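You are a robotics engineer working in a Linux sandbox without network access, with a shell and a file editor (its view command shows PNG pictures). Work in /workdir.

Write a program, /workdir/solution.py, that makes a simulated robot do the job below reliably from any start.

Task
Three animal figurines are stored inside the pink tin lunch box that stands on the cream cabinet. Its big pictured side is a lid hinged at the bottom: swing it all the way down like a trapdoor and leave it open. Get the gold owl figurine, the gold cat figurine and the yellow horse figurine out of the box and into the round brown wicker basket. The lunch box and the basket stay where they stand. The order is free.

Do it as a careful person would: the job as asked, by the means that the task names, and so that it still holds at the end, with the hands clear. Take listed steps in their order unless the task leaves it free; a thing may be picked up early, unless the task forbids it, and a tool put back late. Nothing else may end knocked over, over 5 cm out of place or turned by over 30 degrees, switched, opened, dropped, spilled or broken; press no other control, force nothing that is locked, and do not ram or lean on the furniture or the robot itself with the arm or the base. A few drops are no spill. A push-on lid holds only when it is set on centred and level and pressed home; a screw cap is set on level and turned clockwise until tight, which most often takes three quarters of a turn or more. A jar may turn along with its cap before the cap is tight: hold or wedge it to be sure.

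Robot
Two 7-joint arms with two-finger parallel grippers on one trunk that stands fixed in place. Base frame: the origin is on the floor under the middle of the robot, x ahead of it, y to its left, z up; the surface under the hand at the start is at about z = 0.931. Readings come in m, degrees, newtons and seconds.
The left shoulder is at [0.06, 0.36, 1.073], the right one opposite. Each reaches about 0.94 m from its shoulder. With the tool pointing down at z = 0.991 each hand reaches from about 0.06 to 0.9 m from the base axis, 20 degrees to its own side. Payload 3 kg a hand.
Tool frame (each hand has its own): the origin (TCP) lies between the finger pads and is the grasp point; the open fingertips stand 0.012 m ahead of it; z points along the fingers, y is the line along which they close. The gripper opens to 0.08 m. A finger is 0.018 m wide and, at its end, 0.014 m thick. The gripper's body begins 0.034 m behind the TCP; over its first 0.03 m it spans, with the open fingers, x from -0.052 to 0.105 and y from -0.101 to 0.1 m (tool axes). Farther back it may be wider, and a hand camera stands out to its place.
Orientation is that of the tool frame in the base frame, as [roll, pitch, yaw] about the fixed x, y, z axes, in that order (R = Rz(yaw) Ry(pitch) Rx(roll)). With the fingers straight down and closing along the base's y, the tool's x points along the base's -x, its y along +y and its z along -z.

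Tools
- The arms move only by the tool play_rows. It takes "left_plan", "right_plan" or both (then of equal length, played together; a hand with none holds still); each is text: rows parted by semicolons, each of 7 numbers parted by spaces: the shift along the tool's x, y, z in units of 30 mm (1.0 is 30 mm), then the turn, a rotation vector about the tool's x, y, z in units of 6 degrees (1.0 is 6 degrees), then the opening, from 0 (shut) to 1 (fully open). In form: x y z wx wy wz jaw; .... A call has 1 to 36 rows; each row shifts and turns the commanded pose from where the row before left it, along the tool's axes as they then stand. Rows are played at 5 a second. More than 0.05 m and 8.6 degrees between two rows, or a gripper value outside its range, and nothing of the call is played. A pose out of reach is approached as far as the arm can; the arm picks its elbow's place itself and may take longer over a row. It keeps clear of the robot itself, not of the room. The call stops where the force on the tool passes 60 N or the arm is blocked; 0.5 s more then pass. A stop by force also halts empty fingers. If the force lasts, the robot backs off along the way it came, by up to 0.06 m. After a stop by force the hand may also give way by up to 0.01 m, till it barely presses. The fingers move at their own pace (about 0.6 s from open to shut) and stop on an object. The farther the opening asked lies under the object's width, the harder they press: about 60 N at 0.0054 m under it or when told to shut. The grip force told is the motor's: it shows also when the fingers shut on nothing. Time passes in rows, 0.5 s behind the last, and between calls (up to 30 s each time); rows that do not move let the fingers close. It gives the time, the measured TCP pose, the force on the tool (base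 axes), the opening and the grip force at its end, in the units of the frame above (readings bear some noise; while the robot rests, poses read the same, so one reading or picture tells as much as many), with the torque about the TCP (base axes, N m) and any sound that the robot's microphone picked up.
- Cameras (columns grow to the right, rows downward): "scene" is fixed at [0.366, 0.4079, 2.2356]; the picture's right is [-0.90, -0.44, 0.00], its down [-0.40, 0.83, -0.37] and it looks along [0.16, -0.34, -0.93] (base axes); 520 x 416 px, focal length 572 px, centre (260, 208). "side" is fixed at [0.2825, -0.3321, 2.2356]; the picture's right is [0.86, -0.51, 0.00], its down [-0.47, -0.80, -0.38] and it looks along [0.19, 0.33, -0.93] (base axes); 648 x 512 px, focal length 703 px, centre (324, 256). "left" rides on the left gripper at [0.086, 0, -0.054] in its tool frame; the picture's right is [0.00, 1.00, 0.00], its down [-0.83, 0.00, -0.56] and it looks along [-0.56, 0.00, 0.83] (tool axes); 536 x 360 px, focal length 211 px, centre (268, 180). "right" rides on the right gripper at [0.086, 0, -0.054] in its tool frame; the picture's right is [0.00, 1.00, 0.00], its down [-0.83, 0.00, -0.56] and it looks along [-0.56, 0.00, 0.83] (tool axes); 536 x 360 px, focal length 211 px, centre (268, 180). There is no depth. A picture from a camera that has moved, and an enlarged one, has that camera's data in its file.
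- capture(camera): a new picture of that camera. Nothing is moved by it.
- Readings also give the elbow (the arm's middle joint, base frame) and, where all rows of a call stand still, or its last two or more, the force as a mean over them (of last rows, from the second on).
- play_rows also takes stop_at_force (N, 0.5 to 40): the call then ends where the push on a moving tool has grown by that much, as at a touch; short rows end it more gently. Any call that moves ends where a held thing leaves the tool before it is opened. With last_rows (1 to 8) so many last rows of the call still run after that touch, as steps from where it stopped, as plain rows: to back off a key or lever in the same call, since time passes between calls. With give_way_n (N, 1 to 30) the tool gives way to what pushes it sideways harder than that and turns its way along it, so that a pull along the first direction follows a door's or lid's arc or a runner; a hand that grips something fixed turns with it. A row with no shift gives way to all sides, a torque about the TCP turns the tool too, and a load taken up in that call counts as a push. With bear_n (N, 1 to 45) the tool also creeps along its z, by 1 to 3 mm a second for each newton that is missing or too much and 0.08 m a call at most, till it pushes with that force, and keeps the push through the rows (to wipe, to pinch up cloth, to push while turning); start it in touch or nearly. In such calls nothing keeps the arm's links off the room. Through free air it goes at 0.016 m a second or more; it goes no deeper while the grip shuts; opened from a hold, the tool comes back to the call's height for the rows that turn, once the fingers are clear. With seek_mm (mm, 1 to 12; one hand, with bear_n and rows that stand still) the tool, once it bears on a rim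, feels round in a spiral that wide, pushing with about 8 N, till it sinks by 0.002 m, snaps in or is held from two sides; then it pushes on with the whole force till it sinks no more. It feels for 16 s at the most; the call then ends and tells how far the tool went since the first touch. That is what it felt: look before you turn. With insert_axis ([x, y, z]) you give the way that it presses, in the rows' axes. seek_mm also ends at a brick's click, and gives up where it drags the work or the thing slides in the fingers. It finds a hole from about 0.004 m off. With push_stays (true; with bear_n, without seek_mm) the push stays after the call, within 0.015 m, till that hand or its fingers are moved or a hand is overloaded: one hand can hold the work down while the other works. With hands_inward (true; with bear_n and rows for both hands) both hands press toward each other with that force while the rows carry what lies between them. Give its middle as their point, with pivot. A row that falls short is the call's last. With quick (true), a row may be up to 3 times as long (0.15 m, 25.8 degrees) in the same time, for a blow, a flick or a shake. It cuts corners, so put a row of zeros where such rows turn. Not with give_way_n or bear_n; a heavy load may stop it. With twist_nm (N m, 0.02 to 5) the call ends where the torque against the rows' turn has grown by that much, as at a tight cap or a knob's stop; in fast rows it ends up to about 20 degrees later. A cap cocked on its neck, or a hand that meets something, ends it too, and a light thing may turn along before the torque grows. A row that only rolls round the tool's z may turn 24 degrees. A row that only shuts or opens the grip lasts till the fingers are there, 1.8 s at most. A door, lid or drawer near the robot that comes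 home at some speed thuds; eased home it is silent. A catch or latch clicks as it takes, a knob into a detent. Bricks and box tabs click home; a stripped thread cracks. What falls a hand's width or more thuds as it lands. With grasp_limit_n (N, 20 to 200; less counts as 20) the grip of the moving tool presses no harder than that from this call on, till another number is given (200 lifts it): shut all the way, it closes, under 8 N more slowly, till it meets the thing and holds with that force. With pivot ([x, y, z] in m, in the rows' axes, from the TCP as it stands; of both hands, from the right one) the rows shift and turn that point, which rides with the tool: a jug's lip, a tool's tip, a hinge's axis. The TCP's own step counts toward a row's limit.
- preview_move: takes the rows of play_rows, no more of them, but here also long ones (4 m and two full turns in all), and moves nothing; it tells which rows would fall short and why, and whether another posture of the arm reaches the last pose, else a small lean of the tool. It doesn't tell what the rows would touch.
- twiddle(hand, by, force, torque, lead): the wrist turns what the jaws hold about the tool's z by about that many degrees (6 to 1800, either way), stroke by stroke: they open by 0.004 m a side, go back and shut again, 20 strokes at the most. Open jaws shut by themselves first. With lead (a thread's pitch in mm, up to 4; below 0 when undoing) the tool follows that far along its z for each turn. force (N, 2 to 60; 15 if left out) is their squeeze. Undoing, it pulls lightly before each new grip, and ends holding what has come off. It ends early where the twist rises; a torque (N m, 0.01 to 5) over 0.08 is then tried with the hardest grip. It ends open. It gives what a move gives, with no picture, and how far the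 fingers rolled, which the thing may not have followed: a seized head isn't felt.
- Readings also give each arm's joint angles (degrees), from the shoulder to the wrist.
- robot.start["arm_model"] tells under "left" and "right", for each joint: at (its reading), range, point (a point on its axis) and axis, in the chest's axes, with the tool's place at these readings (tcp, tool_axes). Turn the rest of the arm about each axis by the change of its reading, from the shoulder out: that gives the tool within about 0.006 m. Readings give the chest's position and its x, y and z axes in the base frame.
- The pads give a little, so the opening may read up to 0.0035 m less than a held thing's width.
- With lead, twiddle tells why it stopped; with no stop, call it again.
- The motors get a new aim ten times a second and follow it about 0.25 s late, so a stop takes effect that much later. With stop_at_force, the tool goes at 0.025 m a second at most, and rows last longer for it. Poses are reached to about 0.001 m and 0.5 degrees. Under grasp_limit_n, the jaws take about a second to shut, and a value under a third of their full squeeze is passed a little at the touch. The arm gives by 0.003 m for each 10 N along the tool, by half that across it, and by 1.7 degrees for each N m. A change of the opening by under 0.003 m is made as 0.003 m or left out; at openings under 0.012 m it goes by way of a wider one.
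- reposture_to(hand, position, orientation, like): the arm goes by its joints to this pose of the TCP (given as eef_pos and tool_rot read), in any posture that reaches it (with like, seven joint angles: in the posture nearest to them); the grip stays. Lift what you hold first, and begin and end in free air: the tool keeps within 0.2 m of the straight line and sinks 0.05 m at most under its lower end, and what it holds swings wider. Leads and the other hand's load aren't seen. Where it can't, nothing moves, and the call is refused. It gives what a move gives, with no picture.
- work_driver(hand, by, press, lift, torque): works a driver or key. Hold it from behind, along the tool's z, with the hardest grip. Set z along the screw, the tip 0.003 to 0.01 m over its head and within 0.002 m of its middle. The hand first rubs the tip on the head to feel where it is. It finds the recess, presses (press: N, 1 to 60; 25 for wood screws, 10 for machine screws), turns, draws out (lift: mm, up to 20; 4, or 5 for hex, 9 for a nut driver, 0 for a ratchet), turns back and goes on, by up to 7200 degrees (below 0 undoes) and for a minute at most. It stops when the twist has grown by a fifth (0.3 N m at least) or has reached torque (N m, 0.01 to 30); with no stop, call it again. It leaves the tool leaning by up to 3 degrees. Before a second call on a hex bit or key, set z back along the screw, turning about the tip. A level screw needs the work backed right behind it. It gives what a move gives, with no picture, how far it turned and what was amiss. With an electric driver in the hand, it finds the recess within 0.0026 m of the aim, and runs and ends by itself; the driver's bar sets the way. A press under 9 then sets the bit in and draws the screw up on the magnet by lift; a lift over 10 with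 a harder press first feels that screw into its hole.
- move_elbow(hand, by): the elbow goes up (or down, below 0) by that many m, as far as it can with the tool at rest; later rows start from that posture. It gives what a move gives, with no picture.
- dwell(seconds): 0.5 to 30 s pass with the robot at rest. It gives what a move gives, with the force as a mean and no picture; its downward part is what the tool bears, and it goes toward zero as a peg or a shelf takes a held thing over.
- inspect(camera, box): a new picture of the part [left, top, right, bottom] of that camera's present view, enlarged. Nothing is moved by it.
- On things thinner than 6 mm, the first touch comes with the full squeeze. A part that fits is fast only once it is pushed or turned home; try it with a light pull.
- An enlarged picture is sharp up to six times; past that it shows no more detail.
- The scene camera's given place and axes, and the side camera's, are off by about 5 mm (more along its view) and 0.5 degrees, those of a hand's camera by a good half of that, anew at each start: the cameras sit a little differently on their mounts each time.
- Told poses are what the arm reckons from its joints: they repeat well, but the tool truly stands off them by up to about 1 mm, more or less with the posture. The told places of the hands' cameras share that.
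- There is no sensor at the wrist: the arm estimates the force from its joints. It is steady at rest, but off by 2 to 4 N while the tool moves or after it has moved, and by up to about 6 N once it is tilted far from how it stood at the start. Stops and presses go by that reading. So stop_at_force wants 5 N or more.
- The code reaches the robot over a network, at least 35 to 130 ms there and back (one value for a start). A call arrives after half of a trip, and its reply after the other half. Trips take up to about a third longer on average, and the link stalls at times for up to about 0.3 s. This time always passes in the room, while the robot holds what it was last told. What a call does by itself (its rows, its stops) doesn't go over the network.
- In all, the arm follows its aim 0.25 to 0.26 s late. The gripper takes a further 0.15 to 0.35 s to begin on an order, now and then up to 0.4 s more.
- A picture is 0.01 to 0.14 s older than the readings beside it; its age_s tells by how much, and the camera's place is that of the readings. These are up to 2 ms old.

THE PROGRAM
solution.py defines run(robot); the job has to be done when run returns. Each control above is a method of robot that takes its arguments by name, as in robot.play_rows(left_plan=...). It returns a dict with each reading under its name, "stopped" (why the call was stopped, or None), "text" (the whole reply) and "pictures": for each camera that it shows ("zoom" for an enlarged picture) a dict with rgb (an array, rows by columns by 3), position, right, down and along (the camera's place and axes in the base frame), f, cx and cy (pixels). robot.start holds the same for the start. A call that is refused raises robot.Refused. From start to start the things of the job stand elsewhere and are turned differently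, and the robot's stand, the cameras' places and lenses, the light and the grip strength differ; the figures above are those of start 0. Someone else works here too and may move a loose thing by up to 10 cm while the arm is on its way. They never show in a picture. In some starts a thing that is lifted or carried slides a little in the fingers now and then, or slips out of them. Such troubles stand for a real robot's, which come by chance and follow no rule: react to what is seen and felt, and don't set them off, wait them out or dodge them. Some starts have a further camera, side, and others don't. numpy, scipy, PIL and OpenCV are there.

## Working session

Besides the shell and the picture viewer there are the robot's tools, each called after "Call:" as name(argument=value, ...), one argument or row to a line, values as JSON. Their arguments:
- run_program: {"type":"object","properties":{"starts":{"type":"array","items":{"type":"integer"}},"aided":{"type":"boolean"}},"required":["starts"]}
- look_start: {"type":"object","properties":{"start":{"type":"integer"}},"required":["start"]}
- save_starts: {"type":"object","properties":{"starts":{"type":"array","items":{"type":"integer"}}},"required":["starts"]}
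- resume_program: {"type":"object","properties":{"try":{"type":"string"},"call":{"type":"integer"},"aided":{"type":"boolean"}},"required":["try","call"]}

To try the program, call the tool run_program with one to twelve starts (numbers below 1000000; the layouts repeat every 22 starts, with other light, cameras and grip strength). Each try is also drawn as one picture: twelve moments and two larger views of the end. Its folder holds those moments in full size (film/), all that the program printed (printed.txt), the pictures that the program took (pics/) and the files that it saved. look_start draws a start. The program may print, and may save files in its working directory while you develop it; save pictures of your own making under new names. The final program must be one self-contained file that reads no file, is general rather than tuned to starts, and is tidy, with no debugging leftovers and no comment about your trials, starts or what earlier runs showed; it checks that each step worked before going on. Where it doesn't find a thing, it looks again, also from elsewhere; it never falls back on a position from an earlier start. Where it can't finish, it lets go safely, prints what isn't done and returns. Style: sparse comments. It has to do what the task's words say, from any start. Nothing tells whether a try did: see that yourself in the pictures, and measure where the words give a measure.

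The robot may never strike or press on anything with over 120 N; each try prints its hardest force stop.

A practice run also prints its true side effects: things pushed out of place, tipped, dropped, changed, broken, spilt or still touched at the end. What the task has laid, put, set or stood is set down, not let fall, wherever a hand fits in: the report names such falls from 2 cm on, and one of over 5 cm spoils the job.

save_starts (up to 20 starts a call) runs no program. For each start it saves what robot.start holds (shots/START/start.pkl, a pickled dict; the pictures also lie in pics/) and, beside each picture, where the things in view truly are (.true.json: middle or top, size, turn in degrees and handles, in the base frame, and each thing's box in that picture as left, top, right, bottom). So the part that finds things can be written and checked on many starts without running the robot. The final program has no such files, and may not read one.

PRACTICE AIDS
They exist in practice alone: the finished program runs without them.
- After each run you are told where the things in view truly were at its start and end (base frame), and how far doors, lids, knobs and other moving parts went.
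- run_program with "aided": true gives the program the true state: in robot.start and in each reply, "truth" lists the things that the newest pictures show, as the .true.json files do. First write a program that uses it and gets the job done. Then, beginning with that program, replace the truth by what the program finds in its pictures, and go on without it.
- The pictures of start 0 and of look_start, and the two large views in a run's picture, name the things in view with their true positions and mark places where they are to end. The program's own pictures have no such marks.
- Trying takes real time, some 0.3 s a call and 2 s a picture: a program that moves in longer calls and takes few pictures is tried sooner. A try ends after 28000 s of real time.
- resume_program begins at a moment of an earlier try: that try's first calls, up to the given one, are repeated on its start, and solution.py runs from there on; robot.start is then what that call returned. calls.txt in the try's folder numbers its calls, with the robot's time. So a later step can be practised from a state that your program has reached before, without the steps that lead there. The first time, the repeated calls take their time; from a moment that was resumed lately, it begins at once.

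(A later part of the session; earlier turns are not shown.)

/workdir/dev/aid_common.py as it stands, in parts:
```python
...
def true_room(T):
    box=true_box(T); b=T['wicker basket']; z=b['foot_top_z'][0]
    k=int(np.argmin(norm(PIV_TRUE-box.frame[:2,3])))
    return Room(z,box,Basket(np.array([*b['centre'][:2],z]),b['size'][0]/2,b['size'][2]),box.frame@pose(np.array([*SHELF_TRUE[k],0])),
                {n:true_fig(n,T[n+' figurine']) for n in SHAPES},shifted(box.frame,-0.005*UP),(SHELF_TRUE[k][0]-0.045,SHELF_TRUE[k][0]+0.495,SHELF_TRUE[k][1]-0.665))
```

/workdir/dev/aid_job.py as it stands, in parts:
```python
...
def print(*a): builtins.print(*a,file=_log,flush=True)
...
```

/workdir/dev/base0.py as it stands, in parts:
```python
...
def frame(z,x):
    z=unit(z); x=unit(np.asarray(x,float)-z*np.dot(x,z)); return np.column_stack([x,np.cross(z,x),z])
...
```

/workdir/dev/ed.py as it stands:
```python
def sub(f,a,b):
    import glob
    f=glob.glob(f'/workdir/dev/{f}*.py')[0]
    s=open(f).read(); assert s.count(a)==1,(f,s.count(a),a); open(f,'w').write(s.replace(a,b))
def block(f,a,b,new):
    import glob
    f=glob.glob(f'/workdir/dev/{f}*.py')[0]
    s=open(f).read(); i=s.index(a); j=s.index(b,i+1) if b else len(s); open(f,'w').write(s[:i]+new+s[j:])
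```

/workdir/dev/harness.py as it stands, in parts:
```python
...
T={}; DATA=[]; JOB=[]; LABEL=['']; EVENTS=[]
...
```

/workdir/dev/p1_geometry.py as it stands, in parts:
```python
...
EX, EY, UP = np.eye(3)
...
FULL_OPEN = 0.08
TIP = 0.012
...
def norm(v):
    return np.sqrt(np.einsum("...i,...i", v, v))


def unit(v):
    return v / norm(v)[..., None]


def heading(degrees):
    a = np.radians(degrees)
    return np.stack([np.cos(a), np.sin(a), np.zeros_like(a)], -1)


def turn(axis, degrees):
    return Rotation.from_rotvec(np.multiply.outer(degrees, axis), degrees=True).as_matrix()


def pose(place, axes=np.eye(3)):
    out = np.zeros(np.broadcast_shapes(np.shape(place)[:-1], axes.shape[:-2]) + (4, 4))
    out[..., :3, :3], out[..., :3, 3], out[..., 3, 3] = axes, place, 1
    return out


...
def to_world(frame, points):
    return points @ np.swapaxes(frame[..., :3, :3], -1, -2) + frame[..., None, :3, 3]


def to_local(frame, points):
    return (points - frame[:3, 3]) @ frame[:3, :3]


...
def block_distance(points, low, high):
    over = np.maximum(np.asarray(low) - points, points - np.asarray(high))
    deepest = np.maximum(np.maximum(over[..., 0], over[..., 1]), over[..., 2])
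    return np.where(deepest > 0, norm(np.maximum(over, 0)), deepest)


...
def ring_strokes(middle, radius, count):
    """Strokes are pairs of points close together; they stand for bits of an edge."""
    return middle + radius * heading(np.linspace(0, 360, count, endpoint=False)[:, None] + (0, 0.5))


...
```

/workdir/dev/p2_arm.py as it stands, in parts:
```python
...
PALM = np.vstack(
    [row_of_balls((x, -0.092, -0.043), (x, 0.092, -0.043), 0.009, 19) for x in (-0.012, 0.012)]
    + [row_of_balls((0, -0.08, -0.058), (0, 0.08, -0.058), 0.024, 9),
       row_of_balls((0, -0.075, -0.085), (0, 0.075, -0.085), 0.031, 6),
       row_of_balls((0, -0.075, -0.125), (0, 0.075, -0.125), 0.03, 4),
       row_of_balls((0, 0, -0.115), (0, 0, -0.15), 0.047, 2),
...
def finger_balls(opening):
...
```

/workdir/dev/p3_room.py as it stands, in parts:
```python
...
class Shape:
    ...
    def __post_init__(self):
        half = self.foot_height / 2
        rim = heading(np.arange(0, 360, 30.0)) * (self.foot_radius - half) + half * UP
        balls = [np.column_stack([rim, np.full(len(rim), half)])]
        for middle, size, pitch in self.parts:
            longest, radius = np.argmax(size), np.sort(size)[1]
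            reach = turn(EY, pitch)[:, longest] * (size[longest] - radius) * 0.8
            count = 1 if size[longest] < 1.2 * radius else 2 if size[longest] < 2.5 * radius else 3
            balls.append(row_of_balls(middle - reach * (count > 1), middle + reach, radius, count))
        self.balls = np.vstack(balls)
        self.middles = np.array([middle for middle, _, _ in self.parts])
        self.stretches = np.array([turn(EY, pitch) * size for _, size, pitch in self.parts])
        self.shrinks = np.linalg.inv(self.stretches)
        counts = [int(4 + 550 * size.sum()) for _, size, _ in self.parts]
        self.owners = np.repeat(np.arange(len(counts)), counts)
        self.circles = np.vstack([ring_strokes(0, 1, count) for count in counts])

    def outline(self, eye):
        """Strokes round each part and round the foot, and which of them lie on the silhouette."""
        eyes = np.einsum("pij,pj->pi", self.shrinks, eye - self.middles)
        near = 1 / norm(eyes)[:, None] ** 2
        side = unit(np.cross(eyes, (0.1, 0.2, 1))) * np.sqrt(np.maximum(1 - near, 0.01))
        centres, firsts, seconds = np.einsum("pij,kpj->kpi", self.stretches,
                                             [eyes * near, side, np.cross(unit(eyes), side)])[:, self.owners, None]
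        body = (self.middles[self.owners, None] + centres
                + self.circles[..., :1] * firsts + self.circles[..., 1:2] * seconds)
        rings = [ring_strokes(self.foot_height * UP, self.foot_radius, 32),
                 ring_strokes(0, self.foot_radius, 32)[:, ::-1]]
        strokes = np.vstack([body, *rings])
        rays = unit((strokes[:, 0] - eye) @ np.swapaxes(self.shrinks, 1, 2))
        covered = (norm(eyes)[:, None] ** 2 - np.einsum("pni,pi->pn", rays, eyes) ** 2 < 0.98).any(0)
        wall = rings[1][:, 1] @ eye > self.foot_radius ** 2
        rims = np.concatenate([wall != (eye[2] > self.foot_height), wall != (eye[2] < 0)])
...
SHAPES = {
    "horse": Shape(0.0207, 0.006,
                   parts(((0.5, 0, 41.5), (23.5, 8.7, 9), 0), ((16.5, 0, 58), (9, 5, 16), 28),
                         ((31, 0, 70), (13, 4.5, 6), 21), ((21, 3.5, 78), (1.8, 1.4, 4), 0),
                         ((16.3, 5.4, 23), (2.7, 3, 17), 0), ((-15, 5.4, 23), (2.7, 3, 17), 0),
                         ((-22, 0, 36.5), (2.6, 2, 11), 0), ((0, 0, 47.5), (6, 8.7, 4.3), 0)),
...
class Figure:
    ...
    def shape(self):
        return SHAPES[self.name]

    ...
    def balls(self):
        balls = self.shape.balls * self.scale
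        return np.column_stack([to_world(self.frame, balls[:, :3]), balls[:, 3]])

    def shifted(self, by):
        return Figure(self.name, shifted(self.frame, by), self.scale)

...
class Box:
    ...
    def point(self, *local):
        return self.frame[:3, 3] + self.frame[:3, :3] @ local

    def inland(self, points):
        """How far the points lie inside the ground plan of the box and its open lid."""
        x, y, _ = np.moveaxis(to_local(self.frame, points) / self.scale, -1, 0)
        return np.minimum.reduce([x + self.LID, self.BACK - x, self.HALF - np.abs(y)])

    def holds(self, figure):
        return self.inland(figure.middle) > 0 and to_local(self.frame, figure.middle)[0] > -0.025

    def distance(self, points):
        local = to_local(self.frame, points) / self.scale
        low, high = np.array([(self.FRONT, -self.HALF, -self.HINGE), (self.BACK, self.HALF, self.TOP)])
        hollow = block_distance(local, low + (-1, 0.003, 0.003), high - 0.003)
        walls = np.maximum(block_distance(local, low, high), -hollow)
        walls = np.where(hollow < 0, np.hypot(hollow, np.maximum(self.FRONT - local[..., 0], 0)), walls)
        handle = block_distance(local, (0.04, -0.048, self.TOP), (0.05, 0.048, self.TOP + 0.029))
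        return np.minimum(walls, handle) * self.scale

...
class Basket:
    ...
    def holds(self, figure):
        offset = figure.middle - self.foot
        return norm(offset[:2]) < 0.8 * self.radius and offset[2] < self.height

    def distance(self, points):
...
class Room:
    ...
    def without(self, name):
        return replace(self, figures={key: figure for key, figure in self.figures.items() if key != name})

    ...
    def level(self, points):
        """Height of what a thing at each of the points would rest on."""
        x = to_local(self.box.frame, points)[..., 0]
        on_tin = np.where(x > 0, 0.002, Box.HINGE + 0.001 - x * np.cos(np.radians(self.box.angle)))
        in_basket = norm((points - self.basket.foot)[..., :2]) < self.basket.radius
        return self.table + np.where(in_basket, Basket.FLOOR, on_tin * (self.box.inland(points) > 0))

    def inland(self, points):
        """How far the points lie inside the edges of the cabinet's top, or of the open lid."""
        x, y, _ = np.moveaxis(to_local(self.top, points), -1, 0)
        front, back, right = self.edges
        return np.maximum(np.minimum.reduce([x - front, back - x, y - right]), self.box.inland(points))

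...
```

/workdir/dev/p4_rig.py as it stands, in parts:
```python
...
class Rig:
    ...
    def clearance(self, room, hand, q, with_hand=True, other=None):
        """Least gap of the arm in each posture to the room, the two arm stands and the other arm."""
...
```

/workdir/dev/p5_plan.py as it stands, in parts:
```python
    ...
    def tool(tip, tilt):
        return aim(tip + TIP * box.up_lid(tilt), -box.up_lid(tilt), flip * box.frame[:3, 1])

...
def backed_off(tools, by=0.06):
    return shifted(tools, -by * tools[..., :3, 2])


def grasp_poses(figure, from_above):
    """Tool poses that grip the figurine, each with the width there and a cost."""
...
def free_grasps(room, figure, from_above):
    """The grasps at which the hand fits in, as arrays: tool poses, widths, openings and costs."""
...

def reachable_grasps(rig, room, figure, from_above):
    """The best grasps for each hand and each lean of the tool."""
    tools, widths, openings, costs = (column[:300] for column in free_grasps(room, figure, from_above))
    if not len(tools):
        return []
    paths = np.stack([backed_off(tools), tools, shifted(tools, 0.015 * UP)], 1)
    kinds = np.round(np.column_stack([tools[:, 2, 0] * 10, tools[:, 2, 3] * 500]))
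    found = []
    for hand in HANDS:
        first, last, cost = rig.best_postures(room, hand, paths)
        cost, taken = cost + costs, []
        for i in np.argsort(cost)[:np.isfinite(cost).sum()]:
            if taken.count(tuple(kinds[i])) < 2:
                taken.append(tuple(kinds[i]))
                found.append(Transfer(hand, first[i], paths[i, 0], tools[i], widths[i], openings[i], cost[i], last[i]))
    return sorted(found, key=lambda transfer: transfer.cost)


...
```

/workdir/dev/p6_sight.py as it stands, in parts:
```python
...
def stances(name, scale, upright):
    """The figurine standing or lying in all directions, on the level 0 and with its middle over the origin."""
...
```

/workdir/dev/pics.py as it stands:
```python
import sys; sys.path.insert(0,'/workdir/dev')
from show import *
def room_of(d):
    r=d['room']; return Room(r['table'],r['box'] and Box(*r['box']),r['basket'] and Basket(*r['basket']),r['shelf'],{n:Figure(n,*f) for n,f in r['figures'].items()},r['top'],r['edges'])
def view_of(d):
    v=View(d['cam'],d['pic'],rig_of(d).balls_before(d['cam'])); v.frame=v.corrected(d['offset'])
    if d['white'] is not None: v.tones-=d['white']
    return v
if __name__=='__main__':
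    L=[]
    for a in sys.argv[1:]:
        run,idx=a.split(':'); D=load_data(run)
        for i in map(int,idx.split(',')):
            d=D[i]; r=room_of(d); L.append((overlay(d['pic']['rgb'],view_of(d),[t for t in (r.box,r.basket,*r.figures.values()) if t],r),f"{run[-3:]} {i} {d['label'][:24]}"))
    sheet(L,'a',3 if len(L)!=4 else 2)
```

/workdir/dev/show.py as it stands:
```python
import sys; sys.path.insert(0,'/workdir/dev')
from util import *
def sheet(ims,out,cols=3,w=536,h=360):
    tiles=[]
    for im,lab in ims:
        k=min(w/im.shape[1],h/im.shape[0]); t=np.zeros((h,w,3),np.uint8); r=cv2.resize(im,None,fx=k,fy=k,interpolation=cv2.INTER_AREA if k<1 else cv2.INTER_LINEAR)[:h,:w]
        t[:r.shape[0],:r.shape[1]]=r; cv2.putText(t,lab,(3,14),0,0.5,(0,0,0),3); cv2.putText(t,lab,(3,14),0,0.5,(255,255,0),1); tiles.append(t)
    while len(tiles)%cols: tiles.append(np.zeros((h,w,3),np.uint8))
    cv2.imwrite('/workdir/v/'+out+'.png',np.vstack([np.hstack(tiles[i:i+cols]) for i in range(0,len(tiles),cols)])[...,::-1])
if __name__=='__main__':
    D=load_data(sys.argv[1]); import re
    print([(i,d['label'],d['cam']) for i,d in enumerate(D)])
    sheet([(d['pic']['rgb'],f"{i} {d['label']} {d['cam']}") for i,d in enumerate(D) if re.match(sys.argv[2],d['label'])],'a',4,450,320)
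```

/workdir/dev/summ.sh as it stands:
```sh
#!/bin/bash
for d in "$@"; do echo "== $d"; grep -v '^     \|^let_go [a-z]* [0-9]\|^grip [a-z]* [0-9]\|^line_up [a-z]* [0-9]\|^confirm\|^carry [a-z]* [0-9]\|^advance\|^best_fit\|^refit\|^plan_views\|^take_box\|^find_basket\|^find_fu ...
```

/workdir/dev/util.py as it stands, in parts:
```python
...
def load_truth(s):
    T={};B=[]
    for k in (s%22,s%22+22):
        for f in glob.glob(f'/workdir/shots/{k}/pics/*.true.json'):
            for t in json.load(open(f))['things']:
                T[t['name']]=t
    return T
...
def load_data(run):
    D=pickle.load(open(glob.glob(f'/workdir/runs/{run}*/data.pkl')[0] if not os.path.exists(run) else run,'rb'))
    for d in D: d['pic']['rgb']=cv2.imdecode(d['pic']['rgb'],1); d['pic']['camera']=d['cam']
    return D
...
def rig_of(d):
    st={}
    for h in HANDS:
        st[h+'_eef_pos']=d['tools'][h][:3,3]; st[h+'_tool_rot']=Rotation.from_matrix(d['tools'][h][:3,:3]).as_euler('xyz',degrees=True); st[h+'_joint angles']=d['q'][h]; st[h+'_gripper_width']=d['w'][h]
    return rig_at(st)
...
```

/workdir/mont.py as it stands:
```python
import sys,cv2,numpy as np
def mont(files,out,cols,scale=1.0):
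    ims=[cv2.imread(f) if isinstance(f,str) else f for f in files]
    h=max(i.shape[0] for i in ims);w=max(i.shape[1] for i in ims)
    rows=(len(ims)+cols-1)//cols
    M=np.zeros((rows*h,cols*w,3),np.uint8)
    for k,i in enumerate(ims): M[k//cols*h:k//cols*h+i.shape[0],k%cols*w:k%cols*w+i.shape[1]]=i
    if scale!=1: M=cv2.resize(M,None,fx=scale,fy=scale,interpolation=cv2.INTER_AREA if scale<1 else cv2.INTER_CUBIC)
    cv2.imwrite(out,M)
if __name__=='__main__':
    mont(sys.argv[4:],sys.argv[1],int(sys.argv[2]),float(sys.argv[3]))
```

```bash
cd /workdir/dev && export OMP_NUM_THREADS=1 && cat > t7.py <<'E'
from pics import *
for run,name in (('012_start52','cat'),('012_start58','cat'),('012_start60','cat'),('012_start59','horse')):
    d=load_data(run)[-1]; room=room_of(d); rig=rig_of(d); f=room.figures[name]
    print(run,to_local(room.box.frame,f.frame[:3,3]),room.box.scale,room.box.holds(f), f.frame[:3,:3].round(2).tolist())
    tools, widths, costs = map(np.array, zip(*grasp_poses(f, not room.box.holds(f))))
    others=room.without(name)
    palm=others.clearance(tools,PALM)
    for i in np.argsort(-palm)[:8]:
        t=tools[i]; z=room.box.frame[:3,:3].T@t[:3,:3]
        g=others.distance(to_world(t,PALM[:,:3]))-PALM[:,3]; 
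        print('    tilt%3.0f xz%+.1f yaw%4.0f h%.3f c%.1f palm %.4f fingers %.4f w %.3f'%(np.degrees(np.arccos(-z[2,2])),z[2,0],np.degrees(np.arctan(-z[0,1]/z[1,1])),t[2,3]-room.table,costs[i],palm[i],others.clearance(t,finger_balls(widths[i]+0.006)),widths[i]),PALM[g.argmin()])
E
python t7.py; grep -n "pic\|horse lying" ../runs/012_start59/log.txt | grep -B7 "horse lying"
```

```text
012_start52 [ 0.0518 -0.0612 -0.0027] 1.0025099263872146 True [[-0.99, 0.1, -0.01], [-0.1, -0.99, -0.0], [-0.01, -0.0, 1.0]]
    tilt 55 xz-0.8 yaw -27 h0.071 c0.8 palm 0.0017 fingers 0.0111 w 0.029 [ 0.092  0.    -0.065  0.022]
    tilt 65 xz+0.9 yaw -35 h0.037 c0.8 palm 0.0012 fingers 0.0052 w 0.034 [-0.043  0.009 -0.051  0.011]
    tilt 60 xz+0.9 yaw -27 h0.037 c0.8 palm 0.0012 fingers 0.0080 w 0.034 [ 0.012   0.0613 -0.043   0.009 ]
    tilt 65 xz+0.9 yaw -27 h0.037 c0.8 palm 0.0011 fingers 0.0083 w 0.034 [-0.043  0.009 -0.051  0.011]
    tilt 55 xz-0.8 yaw -35 h0.071 c0.8 palm 0.0008 fingers 0.0123 w 0.029 [ 0.     0.075 -0.125  0.03 ]
    tilt 55 xz-0.8 yaw -35 h0.068 c0.1 palm -0.0003 fingers 0.0104 w 0.029 [ 0.092  0.    -0.065  0.022]
    tilt 65 xz+0.9 yaw -27 h0.035 c0.1 palm -0.0005 fingers 0.0051 w 0.034 [-0.043  0.009 -0.051  0.011]
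    tilt 55 xz-0.8 yaw -27 h0.068 c0.1 palm -0.0005 fingers 0.0097 w 0.029 [ 0.092  0.    -0.065  0.022]
012_start58 [ 0.0511 -0.0078 -0.0022] 1.0048285086372857 True [[-0.99, -0.16, -0.0], [0.16, -0.99, -0.01], [-0.0, -0.01, 1.0]]
    tilt 55 xz-0.8 yaw -10 h0.073 c0.8 palm -0.0002 fingers 0.0248 w 0.030 [ 0.     0.075 -0.085  0.031]
    tilt 65 xz+0.9 yaw -10 h0.038 c0.8 palm -0.0010 fingers 0.0171 w 0.036 [ 0.    -0.075 -0.085  0.031]
    tilt 55 xz-0.8 yaw -10 h0.071 c0.1 palm -0.0015 fingers 0.0216 w 0.030 [ 0.     0.075 -0.085  0.031]
    tilt 85 xz+1.0 yaw  -2 h0.071 c0.8 palm -0.0018 fingers 0.0307 w 0.030 [ 0.092  0.    -0.065  0.022]
    tilt 50 xz-0.8 yaw -10 h0.074 c0.8 palm -0.0019 fingers 0.0246 w 0.030 [ 0.     0.075 -0.085  0.031]
    tilt 65 xz+0.9 yaw -10 h0.037 c0.1 palm -0.0024 fingers 0.0135 w 0.036 [ 0.    -0.075 -0.085  0.031]
    tilt 60 xz+0.9 yaw -10 h0.039 c0.8 palm -0.0024 fingers 0.0168 w 0.036 [ 0.    -0.075 -0.085  0.031]
    tilt 85 xz+1.0 yaw -10 h0.071 c0.8 palm -0.0026 fingers 0.0270 w 0.030 [ 0.092  0.    -0.065  0.022]
012_start60 [ 0.0609 -0.0704 -0.0026] 0.993619820674784 True [[-0.99, 0.15, -0.0], [-0.15, -0.99, -0.0], [-0.0, -0.0, 1.0]]
    tilt 85 xz+1.0 yaw   0 h0.069 c0.8 palm 0.0060 fingers -0.0073 w 0.029 [ 0.012  0.092 -0.043  0.009]
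    tilt 85 xz+1.0 yaw  -7 h0.069 c0.8 palm 0.0024 fingers -0.0061 w 0.029 [ 0.012  -0.0307 -0.043   0.009 ]
    tilt 85 xz+1.0 yaw   0 h0.069 c0.1 palm 0.0020 fingers -0.0070 w 0.029 [ 0.012  0.092 -0.043  0.009]
    tilt 85 xz+1.0 yaw -15 h0.069 c0.8 palm -0.0003 fingers -0.0074 w 0.029 [ 0.012  -0.0204 -0.043   0.009 ]
    tilt 80 xz+1.0 yaw   0 h0.069 c0.8 palm -0.0004 fingers -0.0072 w 0.029 [ 0.092  0.    -0.065  0.022]
    tilt 80 xz+1.0 yaw  -7 h0.069 c0.8 palm -0.0008 fingers -0.0062 w 0.029 [ 0.092  0.    -0.065  0.022]
    tilt 85 xz+1.0 yaw  -7 h0.069 c0.1 palm -0.0016 fingers -0.0075 w 0.029 [ 0.012  -0.0307 -0.043   0.009 ]
    tilt 80 xz+1.0 yaw -15 h0.069 c0.8 palm -0.0021 fingers -0.0074 w 0.029 [ 0.092  0.    -0.065  0.022]
012_start59 [-0.1024  0.0592  0.0239] 1.0091857943786053 False [[-0.6, 0.03, -0.8], [-0.73, 0.39, 0.56], [0.33, 0.92, -0.21]]
    tilt 19 xz+0.0 yaw -40 h0.027 c3.0 palm 0.0280 fingers -0.0082 w 0.048 [-0.012 -0.092 -0.043  0.009]
    tilt 19 xz-0.0 yaw -40 h0.027 c3.0 palm 0.0280 fingers -0.0082 w 0.048 [-0.012  0.092 -0.043  0.009]
    tilt 19 xz-0.0 yaw -40 h0.024 c2.6 palm 0.0251 fingers -0.0070 w 0.048 [-0.012  0.092 -0.043  0.009]
    tilt 19 xz+0.0 yaw -40 h0.024 c2.6 palm 0.0251 fingers -0.0070 w 0.048 [-0.012 -0.092 -0.043  0.009]
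    tilt 24 xz-0.2 yaw -40 h0.026 c3.0 palm 0.0234 fingers -0.0075 w 0.048 [ 0.012  0.092 -0.043  0.009]
    tilt 24 xz+0.2 yaw -40 h0.026 c3.0 palm 0.0234 fingers -0.0089 w 0.048 [-0.012  0.092 -0.043  0.009]
    tilt 24 xz-0.2 yaw -40 h0.026 c3.0 palm 0.0234 fingers -0.0089 w 0.048 [ 0.012 -0.092 -0.043  0.009]
    tilt 24 xz+0.2 yaw -40 h0.026 c3.0 palm 0.0234 fingers -0.0075 w 0.048 [-0.012 -0.092 -0.043  0.009]
147:     pic 34 scene 
148:     pic 35 side 
152:     pic 36 left zoom
169:     pic 37 left 
170:     pic 38 left zoom
174:     pic 39 left 
175:     pic 40 left zoom
182:find_figure  3.0s 0.47 horse lying? est [0.498 0.21  0.95 ] up -0.24 true [0.493, 0.205, 0.947] tilt 107
186:     pic 41 left 
187:     pic 42 left zoom
190:     pic 43 left 
191:     pic 44 left zoom
194:     pic 45 scene 
195:     pic 46 side 
199:find_figure  2.5s 0.51 horse lying? est [0.496 0.207 0.948] up -0.18 true [0.493, 0.205, 0.947] tilt 107
--
348:     pic 71 left 
352:     pic 72 scene 
353:     pic 73 side 
362:     pic 74 left 
363:     pic 75 left zoom
366:     pic 76 left 
367:     pic 77 left zoom
371:compare  0.1s 0.57 horse lying? est [0.499 0.208 0.945] up -0.21 true [0.493, 0.205, 0.947] tilt 107 | prior horse lying? est [0.496 0.207 0.948] up -0.18 true [0.493, 0.205, 0.947] tilt 107
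```

View /workdir/v/a.png

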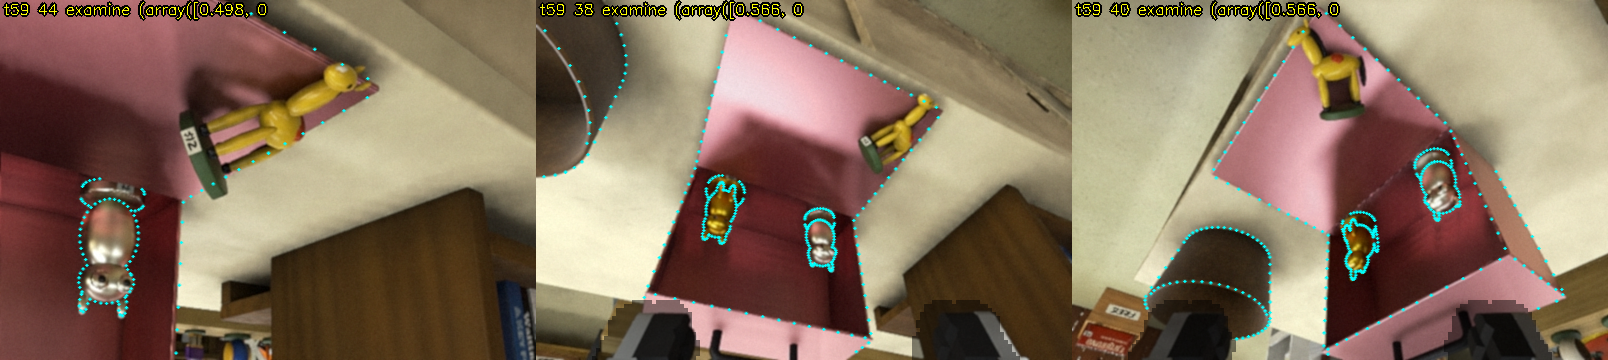

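```bash
cd /workdir && grep -B11 -A2 "carry cat TROUBLE" runs/012_start60/log.txt | cut -c1-170; grep -B9 "carry horse TROUBLE" runs/012_start59/log.txt | cut -c1-170;  grep -B9 "carry cat TROUBLE" runs/011_start45/log.txt | cut -c1-170; for s in 49 50 57; do dev/summ.sh runs/012_start$s | grep -B1 -A5 TROUBLE | grep -v "^examine"| cut -c1-140; done
```

```text
refit  0.0s Basket share 0.94 n 33 views 1
check_basket  0.0s box err [ 0.4  0.7 -0.5  0.4  0.1  0.1] true [0.663 0.125] basket err [-1.   1.5 -0.6 -0.9  1.2] true [0.653, -0.167]
     pic 33 right zoom
compare  0.1s 0.72 cat err [-0.9  0.5 -1.3] 1deg | prior cat err [-0.1  0.3 -0.9] 1deg
line_up cat 0.3s 
     #109 play r 153.9 [0.619, 0.068, 1.0103] F [-0.8, 2.5, 2.4] w 0.0352 q [  42   24    5  110 -106   56  -47]  gap 0.074 
     #110 play r 155.0 [0.6382, 0.0661, 1.0066] F [-1.1, 1.4, 2.9] w 0.0352 q [  41   26    5  108 -107   54  -46]  gap 0.064 
     #111 play r 157.3 [0.6773, 0.0608, 0.9949] F [-2.3, 1.8, 1.7] w 0.0352 q [  39   31    4  102 -108   52  -48]  gap 0.053 
     #112 play r 159.6 [0.6771, 0.0617, 0.9951] F [-0.9, 0.4, 4.0] w 0.0282 q [  39   31    4  102 -108   52  -48]  gap 0.053 
grip cat 0.0s 
     #113 play r 160.5 [0.6763, 0.0608, 0.9985] F [-1.0, 3.0, 1.4] w 0.0 q [  40   31    3  103 -113   56  -43]  gap 0.042 stopped in row 1 (right hand): the held thing l
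carry cat TROUBLE stopped in row 1 (right hand): the held thing left the tool; the commanded pose is now the measured one
     #115 play r 163.0 [0.6762, 0.0609, 0.9986] F [-0.8, 2.9, 1.3] w 0.0121 q [  40   31    3  103 -113   56  -43]  gap 0.042 
     #116 play r 164.9 [0.637, 0.0659, 1.0595] F [0.4, 2.8, 2.1] w 0.0121 q [  42   21    4  109 -108   57  -48]  gap 0.078 
line_up horse 1.9s 
     #55 play l 74.9 [0.5832, 0.1273, 1.0074] F [1.3, -3.2, 0.3] w 0.0313 q [  15    2   14  140 -135   44  -27]  gap 0.071 
     #56 play l 75.9 [0.6015, 0.128, 1.0018] F [0.6, -2.5, 0.2] w 0.0313 q [  15    5   14  137 -136   44  -27]  gap 0.061 
     #57 play l 78.3 [0.6406, 0.129, 0.9909] F [1.2, -2.2, 0.4] w 0.0313 q [  14   11   13  130 -139   44  -27]  gap 0.049 
     #58 play l 80.5 [0.6405, 0.129, 0.9907] F [0.0, -2.7, 0.5] w 0.0101 q [  14   11   13  130 -139   44  -27]  gap 0.050 
grip horse 0.0s 
     #59 play l 81.3 [0.6405, 0.129, 0.9942] F [1.1, -3.5, -0.7] w 0.0101 q [  14   11   13  132 -142   50  -24]  gap 0.039 
     #60 play l 82.3 [0.6404, 0.1284, 1.0182] F [1.9, -2.3, -1.9] w 0.0101 q [  14    8   13  132 -140   48  -26]  gap 0.062 
     #61 play l 84.7 [0.5597, 0.1283, 1.0172] F [2.5, -1.5, 0.7] w 0.005 q [  16   -3   15  144 -133   44  -28]  gap 0.079 stopped in row 7 (left hand): the held thing le
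carry horse TROUBLE stopped in row 7 (left hand): the held thing left the tool; the commanded pose is now the measured one
--
     pic 36 left zoom
compare  0.1s 0.77 horse err [-0.1 -0.3  1.7] 2deg | prior horse err [-0.6 -0.5  1.3] 2deg
line_up horse 1.6s 
     #94 play l 129.3 [0.5342, 0.1334, 1.0601] F [0.2, -0.7, 0.0] w 0.0319 q [-21 -11  46 131   4  47  25]  gap 0.079 
     #95 play l 130.3 [0.5376, 0.1344, 1.0403] F [0.5, -2.0, 1.3] w 0.0319 q [-21  -8  47 132   2  44  26]  gap 0.079 
     #96 play l 132.7 [0.5446, 0.1339, 0.9998] F [-0.1, -0.4, 0.6] w 0.0319 q [-22  -1  48 134  -6  38  32]  gap 0.079 
     #97 play l 134.9 [0.5446, 0.134, 0.9998] F [-0.1, -0.3, 0.5] w 0.0107 q [-22  -1  48 134  -6  38  32]  gap 0.079 
grip horse 0.0s 
     #98 play l 136.4 [0.5447, 0.1347, 1.0981] F [0.5, -0.7, -0.2] w 0.0 q [-20 -11  44 126   4  53  24]  gap 0.079 stopped in row 5 (left hand): the held thing left the 
carry horse TROUBLE stopped in row 5 (left hand): the held thing left the tool; the commanded pose is now the measured one
     pic 41 right zoom
compare  0.1s 0.66 cat err [-0.   0.   0.2] 2deg | prior cat err [-0.3  1.2  0.6] 1deg
line_up cat 1.2s 
     #144 play r 187.1 [0.5583, 0.1178, 1.0629] F [2.1, 1.1, 2.0] w 0.0486 q [ 60  27 -14  84 -14  71 -83]  gap 0.077 
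     #145 play r 188.1 [0.563, 0.1117, 1.0446] F [1.9, 0.3, 0.5] w 0.0486 q [ 59  28 -14  86 -15  68 -83]  gap 0.077 
     #146 play r 190.4 [0.5726, 0.1018, 1.0063] F [2.3, 2.3, 2.3] w 0.0486 q [ 58  30 -14  89 -15  64 -82]  gap 0.077 
     #147 play r 192.9 [0.5725, 0.1016, 1.0064] F [2.9, 2.2, 2.4] w 0.0307 q [ 58  30 -14  88 -15  64 -82]  gap 0.077 
grip cat 0.0s 
     #148 play r 194.9 [0.573, 0.1026, 1.1164] F [1.7, 0.8, 0.8] w 0.0131 q [ 57  26 -13  79 -15  77 -86]  gap 0.077 stopped in row 5 (right hand): the held thing left th
carry cat TROUBLE stopped in row 5 (right hand): the held thing left the tool; the commanded pose is now the measured one
compare  0.1s -0.13 horse err [-51.5 -25.9   1. ] 12deg | prior horse err [-50.7 -25.    0.9] 9deg
line_up horse TROUBLE the horse isn't where it was
compare  0.1s 0.69 cat err [ 2.9  1.6 -1.9] 1deg | prior cat err [-0.3  0.2 -2. ] 0deg
compare  0.1s 0.68 owl err [ 2.5  2.7 -1.5] 1deg | prior owl err [-0.1  0.9 -1.2] 0deg
find_figure  2.6s 0.55 horse err [-0.1  1.2  0.5] 2deg
find_figure  2.7s 0.63 horse err [-0.4 -0.6  1.6] 5deg
compare  0.1s -0.16 horse err [-49.4 -74.    2.3] 3deg | prior horse err [-49.7 -74.    2.2] 2deg
line_up horse TROUBLE the horse isn't where it was
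compare  0.1s 0.73 cat err [ 1.  -0.5 -0.7] 4deg | prior cat err [ 0.3 -0.6 -0.5] 1deg
compare  0.1s 0.64 owl err [ 1.7  0.2 -0.7] 1deg | prior owl err [ 0.9  0.3 -1. ] 1deg
find_figure  2.4s 0.58 horse err [-2.   0.2  1.7] 2deg
find_figure  2.5s 0.55 horse err [-1.3 -0.2  1.7] 2deg
compare  0.1s -0.12 cat err [ -4.1 -81.    0.2] 0deg | prior cat err [ -2.3 -79.1   0.3] 1deg
line_up cat TROUBLE the cat isn't where it was
compare  0.2s 0.65 owl err [ 0.4 -0.7 -0.2] 1deg | prior owl err [ 0.5 -0.4 -0.4] 1deg
find_figure  2.9s 0.80 cat err [ 0.2 -1.3  0.1] 2deg
plan_transfer  2.8s hand right lean 50 w 0.0290 open 0.0370 fall 0.000 cost 6.1 LID goal [0.552 0.195 1.013]
compare  0.1s 0.81 cat err [0.5 0.7 1.2] 0deg | prior cat err [ 0.2 -1.3  0.1] 2deg
```

```bash
cd /workdir && export OMP_NUM_THREADS=1 && cp -r dev /tmp/dev_012 && python - <<'E'
import sys; sys.path.insert(0,'dev')
from ed import *
sub('p3','''        self.circles = np.vstack([ring_strokes(0, 1, count) for count in counts])
''','''        self.circles = np.vstack([ring_strokes(0, 1, count) for count in counts])
        self.skin, self.normals = self.surface()

    def surface(self):
        """Points spread over the surface, and the normals there."""
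        points, normals = [], []
        for (middle, size, _), stretch, shrink in zip(self.parts, self.stretches, self.shrinks):
            height = np.linspace(-1, 1, int(1.7e5 * size.sum() ** 2))[:, None]
            globe = heading(137.5 * np.arange(len(height))) * np.sqrt(1 - height ** 2) + height * UP
            points.append(middle + globe @ stretch.T)
            normals.append(unit(globe @ shrink))
        outward = heading(np.arange(0, 360, 8.0))
        for height, inset in product((0, self.foot_height), (0, 0.001, 0.004, 0.007)):
            points.append(outward * (self.foot_radius - inset) + height * UP)
            normals.append(np.tile(UP if height else -UP, (len(outward), 1)) if inset else outward)
        return np.vstack(points), np.vstack(normals)
''')
sub('p3',"hollow = block_distance(local, low + (-1, 0.003, 0.003), high - 0.003)","hollow = block_distance(local, low + (-1, 0.002, 0.002), high - 0.002)")
sub('p5','''def reachable_grasps(rig, room, figure, from_above):
    """The best grasps for each hand and each lean of the tool."""
    tools, widths, openings, costs = (column[:300] for column in free_grasps(room, figure, from_above))
''','''def pinch(figure, tools):
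    """Centres the tools on what lies between their fingers. Gives them, the widths, the openings and the costs."""
    seen = np.linalg.inv(tools) @ figure.frame
    points = to_world(seen, figure.shape.skin * figure.scale).astype(np.float32)
    x, y, z = np.moveaxis(points, -1, 0)
    aside = (np.abs(x) > 0.009) | (z > TIP - 0.002)
    sides = np.array([y, -y]) - aside
    reach = sides - 0.6 * np.maximum(-0.007 - z, 0)
    weights = np.exp(np.maximum(reach - reach.max(-1, keepdims=True), -0.02) / 0.001)
    weights /= weights.sum(-1, keepdims=True)
    touches = np.einsum("snp,npi->sni", weights, points)
    normals = unit(np.einsum("nij,snj->sni", seen[:, :3, :3], weights @ figure.shape.normals))
    line = unit(touches[0] - touches[1] + 0.002 * EY)
    costs = (12 * (3 - line[:, 1] - ((normals[0] - normals[1]) * line).sum(-1))
             + 250 * np.maximum(np.abs(touches[..., ::2]) - 0.004, 0).sum((0, 2))
             + 25 * norm((figure.middle - tools[:, :3, 3])[:, :2])
             + 1000 * np.maximum(-0.031 - (z + (np.abs(x) > 0.025)).min(-1), 0))
    high, low = reach.max(-1)
    middle = (high - low) / 2
    openings = 2 * (sides.max(-1) - [middle, -middle]).max(0) + 0.007
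    costs += 1000 * np.maximum(openings - FULL_OPEN, 0) + 99 * (high + low < 0.005)
    return shifted(tools, middle[:, None] * tools[:, :3, 1]), high + low, np.clip(openings, 0, FULL_OPEN), costs


def tight_grasps(room, figure, random):
    """Grasps of any kind, bred from random ones, for a figurine that lies badly or stands in a corner."""
    def rated(tools):
        tools, widths, openings, costs = pinch(figure, tools)
        ways = np.stack([backed_off(tools, by) for by in (0, 0.02, 0.05)], 1)
        spread = openings[:, None, None, None] / 2 * np.outer(sides, EY)
        gaps = others.distance(to_world(ways, hand[:, :3] + spread)) - hand[:, 3]
        least = gaps.min((1, 2))
        costs += 4 * np.maximum(1 - least / 0.008, 0) + 60 * np.maximum(0.001 - gaps, 0).sum((1, 2))
        return [tools, widths, openings, costs, least]

    others, count = room.without(figure.name), 2500
    hand = np.vstack([PALM, finger_balls(0)])
    sides = np.sign(hand[:, 1]) * (np.arange(len(hand)) >= len(PALM))
    yaws = random.uniform(-70, 70, count) if room.box.holds(figure) else random.uniform(-180, 180, count)
    axes = (room.box.frame[:3, :3] @ turn(UP, yaws) @ turn(EY, random.uniform(90, 180, count))
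            @ turn(UP, random.normal(0, 12, count) + random.choice((0, 180), count)))
    best = rated(pose(random.choice(figure.balls()[:, :3], count), axes))
    for count, step in zip(np.geomspace(400, 60, 24).astype(int), np.geomspace(1, 0.2, 24)):
        order = np.argsort(best[3])[:count]
        best = [column[order] for column in best]
        for _ in range(2):
            tried = rated(best[0] @ pose(random.normal(0, 0.003 * step, (count, 3)),
                                         turn(random.normal(0, 7 * step, (count, 3)), 1)))
            better = tried[3] < best[3]
            for column, new in zip(best, tried):
                column[better] = new[better]
    keep = [i for i in np.argsort(best[3]) if best[4][i] > -0.004 and best[3][i] < 16]
    return [column[keep] for column in best[:4]]


def reachable_grasps(rig, room, grasps):
    """The best grasps for each hand and each lean of the tool."""
    tools, widths, openings, costs = (column[:300] for column in grasps)
''')
E
cat > dev/t8.py <<'E'
from util import *
import time
def scenario(k,kind,rng):
    room=true_room(load_truth(k)); room.box.angle=88.2
    name=rng.choice(list(SHAPES)); f=room.figures[name]
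    for n,a in zip([n for n in SHAPES if n!=name],(0,120)):
        room.figures[n]=replace(room.figures[n],frame=pose(room.basket.foot+0.032*heading(a)+0.005*UP,room.figures[n].frame[:3,:3]))
    ST=stances(name,f.scale,kind in 'ABE')
    for _ in range(5000):
        if kind=='A': g=f.shifted(-f.frame[:3,3])
        else: g=ST[rng.integers(len(ST))]
        if kind in 'ABC': p=room.box.point(rng.uniform(0.0,0.07),rng.uniform(-.09,.09),0)
        else: p=room.box.point(rng.uniform(-0.25,0.05),rng.uniform(-.35,.17),0)
        p[2]=room.level(p); g=g.shifted(p); b=g.balls()
        if (room.without(name).distance(b[:,:3]+0.001*UP,floors=False)-b[:,3]).min()>0 and room.inland(p)>0.03 and not room.basket.holds(g) and (kind in 'ABC')==room.box.holds(g) and (kind not in 'AB' or to_local(room.box.frame,p)[0]>0.023): break
    room.figures[name]=g
    return room,g
def where(room,g): return '%s n%.3f v%+.3f dir%4.0f'%(g.name[0],*to_local(room.box.frame,g.middle)[:2],np.degrees(np.arctan2(*(room.box.frame[:3,:3].T@g.frame[:3,0 if g.upright else 2])[1::-1])))
def gdesc(t,room):
    z=room.box.frame[:3,:3].T@t[:3,:3]
    return 'tilt%3.0f xz%+.1f yaw%4.0f roll%3.0f h%.3f'%(np.degrees(np.arccos(-z[2,2])),z[2,0],np.degrees(np.arctan(-z[0,1]/z[1,1])),np.degrees(np.arcsin(z[2,1])),t[2,3]-room.table)
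if __name__=='__main__':
  for kind in sys.argv[1]:
    for i in range(int(sys.argv[2])):
        rng=np.random.default_rng(i); room,g=scenario(i%22,kind,rng); t0=time.time()
        n=len(free_grasps(room,g,False)[0]); t0=time.time()
        if n>5: print(kind,i,where(room,g),'neat',n); continue
        T,w,o,c=tight_grasps(room,g,rng)
        print(kind,i,where(room,g),'neat',n,'tight',len(T),'%.1fs'%(time.time()-t0),*(['c%.1f pinch %.1f w%.3f gap %.4f'%(c[0],pinch(g,T[:1])[3][0],w[0],room.without(g.name).clearance(T[0],np.vstack([PALM,finger_balls(o[0])]))),gdesc(T[0],room)] if len(T) else []))
E
cd dev; (python t8.py AB 14 > /tmp/a.txt 2>&1 &); python t8.py C 24 > /tmp/b.txt 2>&1; sleep 5; cat /tmp/a.txt /tmp/b.txt
```

```text
C 0 o n0.019 v-0.083 dir-163 neat 0 tight 60 1.7s c3.3 pinch 0.8 w0.033 gap 0.0031 tilt 52 xz+0.8 yaw   3 roll  5 h0.026
C 1 c n0.022 v-0.014 dir 111 neat 0 tight 60 1.6s c3.8 pinch 1.7 w0.053 gap 0.0042 tilt 54 xz+0.8 yaw -31 roll-14 h0.029
C 2 o n0.021 v+0.057 dir  11 neat 0 tight 60 1.6s c0.9 pinch 0.9 w0.041 gap 0.0080 tilt 22 xz-0.4 yaw  12 roll -1 h0.030
C 3 o n0.017 v+0.054 dir 119 neat 0 tight 60 1.5s c4.8 pinch 2.4 w0.073 gap 0.0032 tilt 56 xz+0.8 yaw  31 roll -1 h0.030
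C 4 o n0.043 v-0.022 dir -40 neat 0 tight 60 1.6s c2.6 pinch 2.2 w0.041 gap 0.0071 tilt 32 xz-0.5 yaw -17 roll 10 h0.032
C 5 o n0.057 v+0.003 dir  79 neat 0 tight 42 1.7s c10.3 pinch 4.9 w0.009 gap -0.0016 tilt 68 xz+0.9 yaw  -2 roll -2 h0.039
C 6 c n0.024 v-0.024 dir  48 neat 0 tight 60 1.8s c3.2 pinch 3.2 w0.009 gap 0.0126 tilt 28 xz-0.5 yaw -27 roll  1 h0.035
C 7 o n0.021 v+0.067 dir 124 neat 0 tight 60 1.5s c6.8 pinch 3.7 w0.073 gap 0.0019 tilt 55 xz+0.8 yaw  38 roll  6 h0.028
C 8 o n0.031 v-0.023 dir  40 neat 0 tight 60 1.7s c4.3 pinch 4.3 w0.010 gap 0.0096 tilt 33 xz-0.5 yaw -31 roll  9 h0.036
C 9 c n0.020 v+0.019 dir 167 neat 0 tight 60 1.8s c2.4 pinch 2.4 w0.006 gap 0.0081 tilt 50 xz+0.8 yaw -12 roll -4 h0.031
C 10 o n0.015 v+0.059 dir -77 neat 0 tight 60 1.6s c4.4 pinch 3.5 w0.070 gap 0.0062 tilt 31 xz-0.5 yaw  13 roll -2 h0.031
C 11 h n0.035 v+0.018 dir-178 neat 0 tight 43 1.5s c5.0 pinch 1.2 w0.045 gap 0.0006 tilt 30 xz-0.5 yaw  16 roll -3 h0.022
C 12 c n0.024 v-0.049 dir -72 neat 0 tight 60 2.0s c2.5 pinch 0.7 w0.050 gap 0.0043 tilt 61 xz+0.9 yaw   7 roll  7 h0.038
C 13 o n0.035 v-0.045 dir-141 neat 0 tight 60 1.7s c3.3 pinch 3.3 w0.027 gap 0.0079 tilt 31 xz-0.5 yaw  -5 roll  4 h0.031
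C 14 h n0.025 v+0.036 dir 110 neat 0 tight 60 1.6s c2.9 pinch 2.6 w0.007 gap 0.0073 tilt 36 xz-0.5 yaw  18 roll-12 h0.038
C 15 o n0.057 v-0.028 dir -90 neat 0 tight 40 2.0s c8.6 pinch 4.0 w0.010 gap -0.0004 tilt 71 xz+0.9 yaw   7 roll 15 h0.043
C 16 c n0.049 v-0.062 dir  61 neat 0 tight 40 2.1s c6.6 pinch 3.4 w0.008 gap 0.0016 tilt 28 xz-0.5 yaw -21 roll -5 h0.028
C 17 o n0.011 v+0.010 dir 134 neat 0 tight 60 1.6s c3.4 pinch 2.3 w0.073 gap 0.0058 tilt 35 xz-0.5 yaw  22 roll-10 h0.035
C 18 o n0.045 v+0.014 dir 103 neat 0 tight 52 1.5s c8.9 pinch 4.2 w0.061 gap -0.0009 tilt 62 xz+0.8 yaw  -9 roll-18 h0.033
C 19 c n0.022 v+0.039 dir-142 neat 0 tight 60 1.7s c3.0 pinch 0.9 w0.027 gap 0.0038 tilt 48 xz+0.7 yaw  29 roll -3 h0.024
C 20 o n0.032 v-0.068 dir  30 neat 0 tight 60 2.0s c4.9 pinch 1.1 w0.040 gap 0.0005 tilt 53 xz+0.8 yaw  10 roll  3 h0.026
C 21 h n0.016 v-0.057 dir -55 neat 0 tight 60 1.6s c3.0 pinch 1.8 w0.042 gap 0.0055 tilt 53 xz+0.8 yaw -40 roll -6 h0.030
C 22 o n0.014 v-0.074 dir 167 neat 1 tight 60 1.5s c1.8 pinch 1.8 w0.030 gap 0.0080 tilt 21 xz-0.4 yaw  -9 roll  0 h0.029
C 23 h n0.014 v-0.051 dir 156 neat 0 tight 60 1.6s c2.6 pinch 1.0 w0.044 gap 0.0047 tilt 28 xz-0.5 yaw -16 roll -1 h0.024
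```

```bash
sleep 20; cat /tmp/a.txt
```

```text
A 0 o n0.064 v+0.019 dir 180 neat 0 tight 60 1.5s c3.7 pinch 1.8 w0.037 gap 0.0041 tilt 85 xz+0.8 yaw  23 roll 33 h0.077
A 1 c n0.030 v+0.059 dir-180 neat 36
A 2 o n0.051 v-0.056 dir 180 neat 0 tight 60 1.8s c0.3 pinch 0.3 w0.035 gap 0.0081 tilt 89 xz+1.0 yaw -31 roll-15 h0.072
A 3 o n0.041 v-0.073 dir 179 neat 5 tight 60 1.6s c0.9 pinch 0.6 w0.032 gap 0.0074 tilt 80 xz+0.9 yaw -47 roll-22 h0.063
A 4 o n0.036 v+0.086 dir-179 neat 4 tight 58 1.7s c6.3 pinch 2.2 w0.033 gap -0.0001 tilt 74 xz+0.9 yaw  54 roll 26 h0.067
A 5 o n0.057 v+0.003 dir-180 neat 0 tight 60 1.6s c3.9 pinch 3.3 w0.026 gap 0.0068 tilt 86 xz+1.0 yaw   2 roll 17 h0.068
A 6 c n0.024 v-0.024 dir 179 neat 47
A 7 o n0.063 v+0.050 dir-180 neat 0 tight 60 1.6s c2.7 pinch 0.5 w0.033 gap 0.0036 tilt 88 xz+0.9 yaw  26 roll 19 h0.065
A 8 o n0.055 v+0.067 dir 179 neat 0 tight 60 1.6s c1.3 pinch 0.9 w0.034 gap 0.0073 tilt 88 xz+1.0 yaw  35 roll 18 h0.067
A 9 c n0.054 v+0.039 dir 180 neat 0 tight 60 1.7s c0.6 pinch 0.3 w0.029 gap 0.0076 tilt 89 xz+0.9 yaw  17 roll 19 h0.070
A 10 o n0.059 v-0.013 dir 180 neat 0 tight 55 1.6s c4.5 pinch 1.2 w0.036 gap 0.0015 tilt 88 xz+0.9 yaw -15 roll-28 h0.072
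A 11 h n0.035 v+0.018 dir 180 neat 10
A 12 c n0.038 v-0.071 dir-180 neat 10
A 13 o n0.060 v+0.056 dir 180 neat 0 tight 60 1.6s c1.4 pinch 0.9 w0.036 gap 0.0070 tilt 88 xz+0.9 yaw  30 roll 26 h0.076
B 0 o n0.057 v+0.074 dir  17 neat 0 tight 56 1.6s c5.1 pinch 1.3 w0.033 gap 0.0005 tilt 89 xz+1.0 yaw  37 roll 15 h0.067
B 1 c n0.058 v-0.016 dir -24 neat 0 tight 60 1.7s c4.3 pinch 0.2 w0.028 gap 0.0001 tilt 90 xz+1.0 yaw -15 roll-12 h0.065
B 2 o n0.042 v+0.041 dir 146 neat 3 tight 60 1.8s c0.2 pinch 0.2 w0.035 gap 0.0101 tilt 88 xz+1.0 yaw   9 roll 17 h0.071
B 3 o n0.034 v-0.061 dir-166 neat 23
B 4 o n0.036 v+0.086 dir -25 neat 3 tight 56 1.6s c6.3 pinch 3.5 w0.030 gap 0.0025 tilt 73 xz-0.6 yaw  29 roll 45 h0.075
B 5 o n0.057 v+0.003 dir -71 neat 0 tight 60 1.4s c4.7 pinch 1.0 w0.032 gap 0.0006 tilt 57 xz-0.8 yaw -11 roll 20 h0.065
B 6 c n0.024 v-0.024 dir-177 neat 47
B 7 o n0.063 v+0.050 dir-131 neat 0 tight 59 1.4s c2.9 pinch 0.3 w0.032 gap 0.0032 tilt 89 xz+1.0 yaw  22 roll 17 h0.064
B 8 o n0.061 v-0.020 dir-140 neat 0 tight 60 1.4s c3.2 pinch 1.5 w0.032 gap 0.0047 tilt 90 xz+1.0 yaw -14 roll-18 h0.069
B 9 c n0.050 v+0.075 dir-118 neat 0 tight 60 1.6s c2.4 pinch 2.0 w0.006 gap 0.0072 tilt 92 xz+1.0 yaw  18 roll -6 h0.094
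B 10 o n0.036 v-0.066 dir 178 neat 2 tight 60 1.5s c1.1 pinch 0.8 w0.034 gap 0.0074 tilt 76 xz+0.9 yaw -43 roll-22 h0.065
B 11 h n0.035 v+0.018 dir  47 neat 0 tight 60 1.4s c3.7 pinch 3.7 w0.016 gap 0.0093 tilt 35 xz-0.5 yaw  17 roll -9 h0.040
B 12 c n0.024 v-0.049 dir  63 neat 31
B 13 o n0.060 v+0.056 dir -66 neat 0 tight 60 1.4s c3.0 pinch 2.0 w0.030 gap 0.0066 tilt 89 xz+0.9 yaw  26 roll 19 h0.069
```

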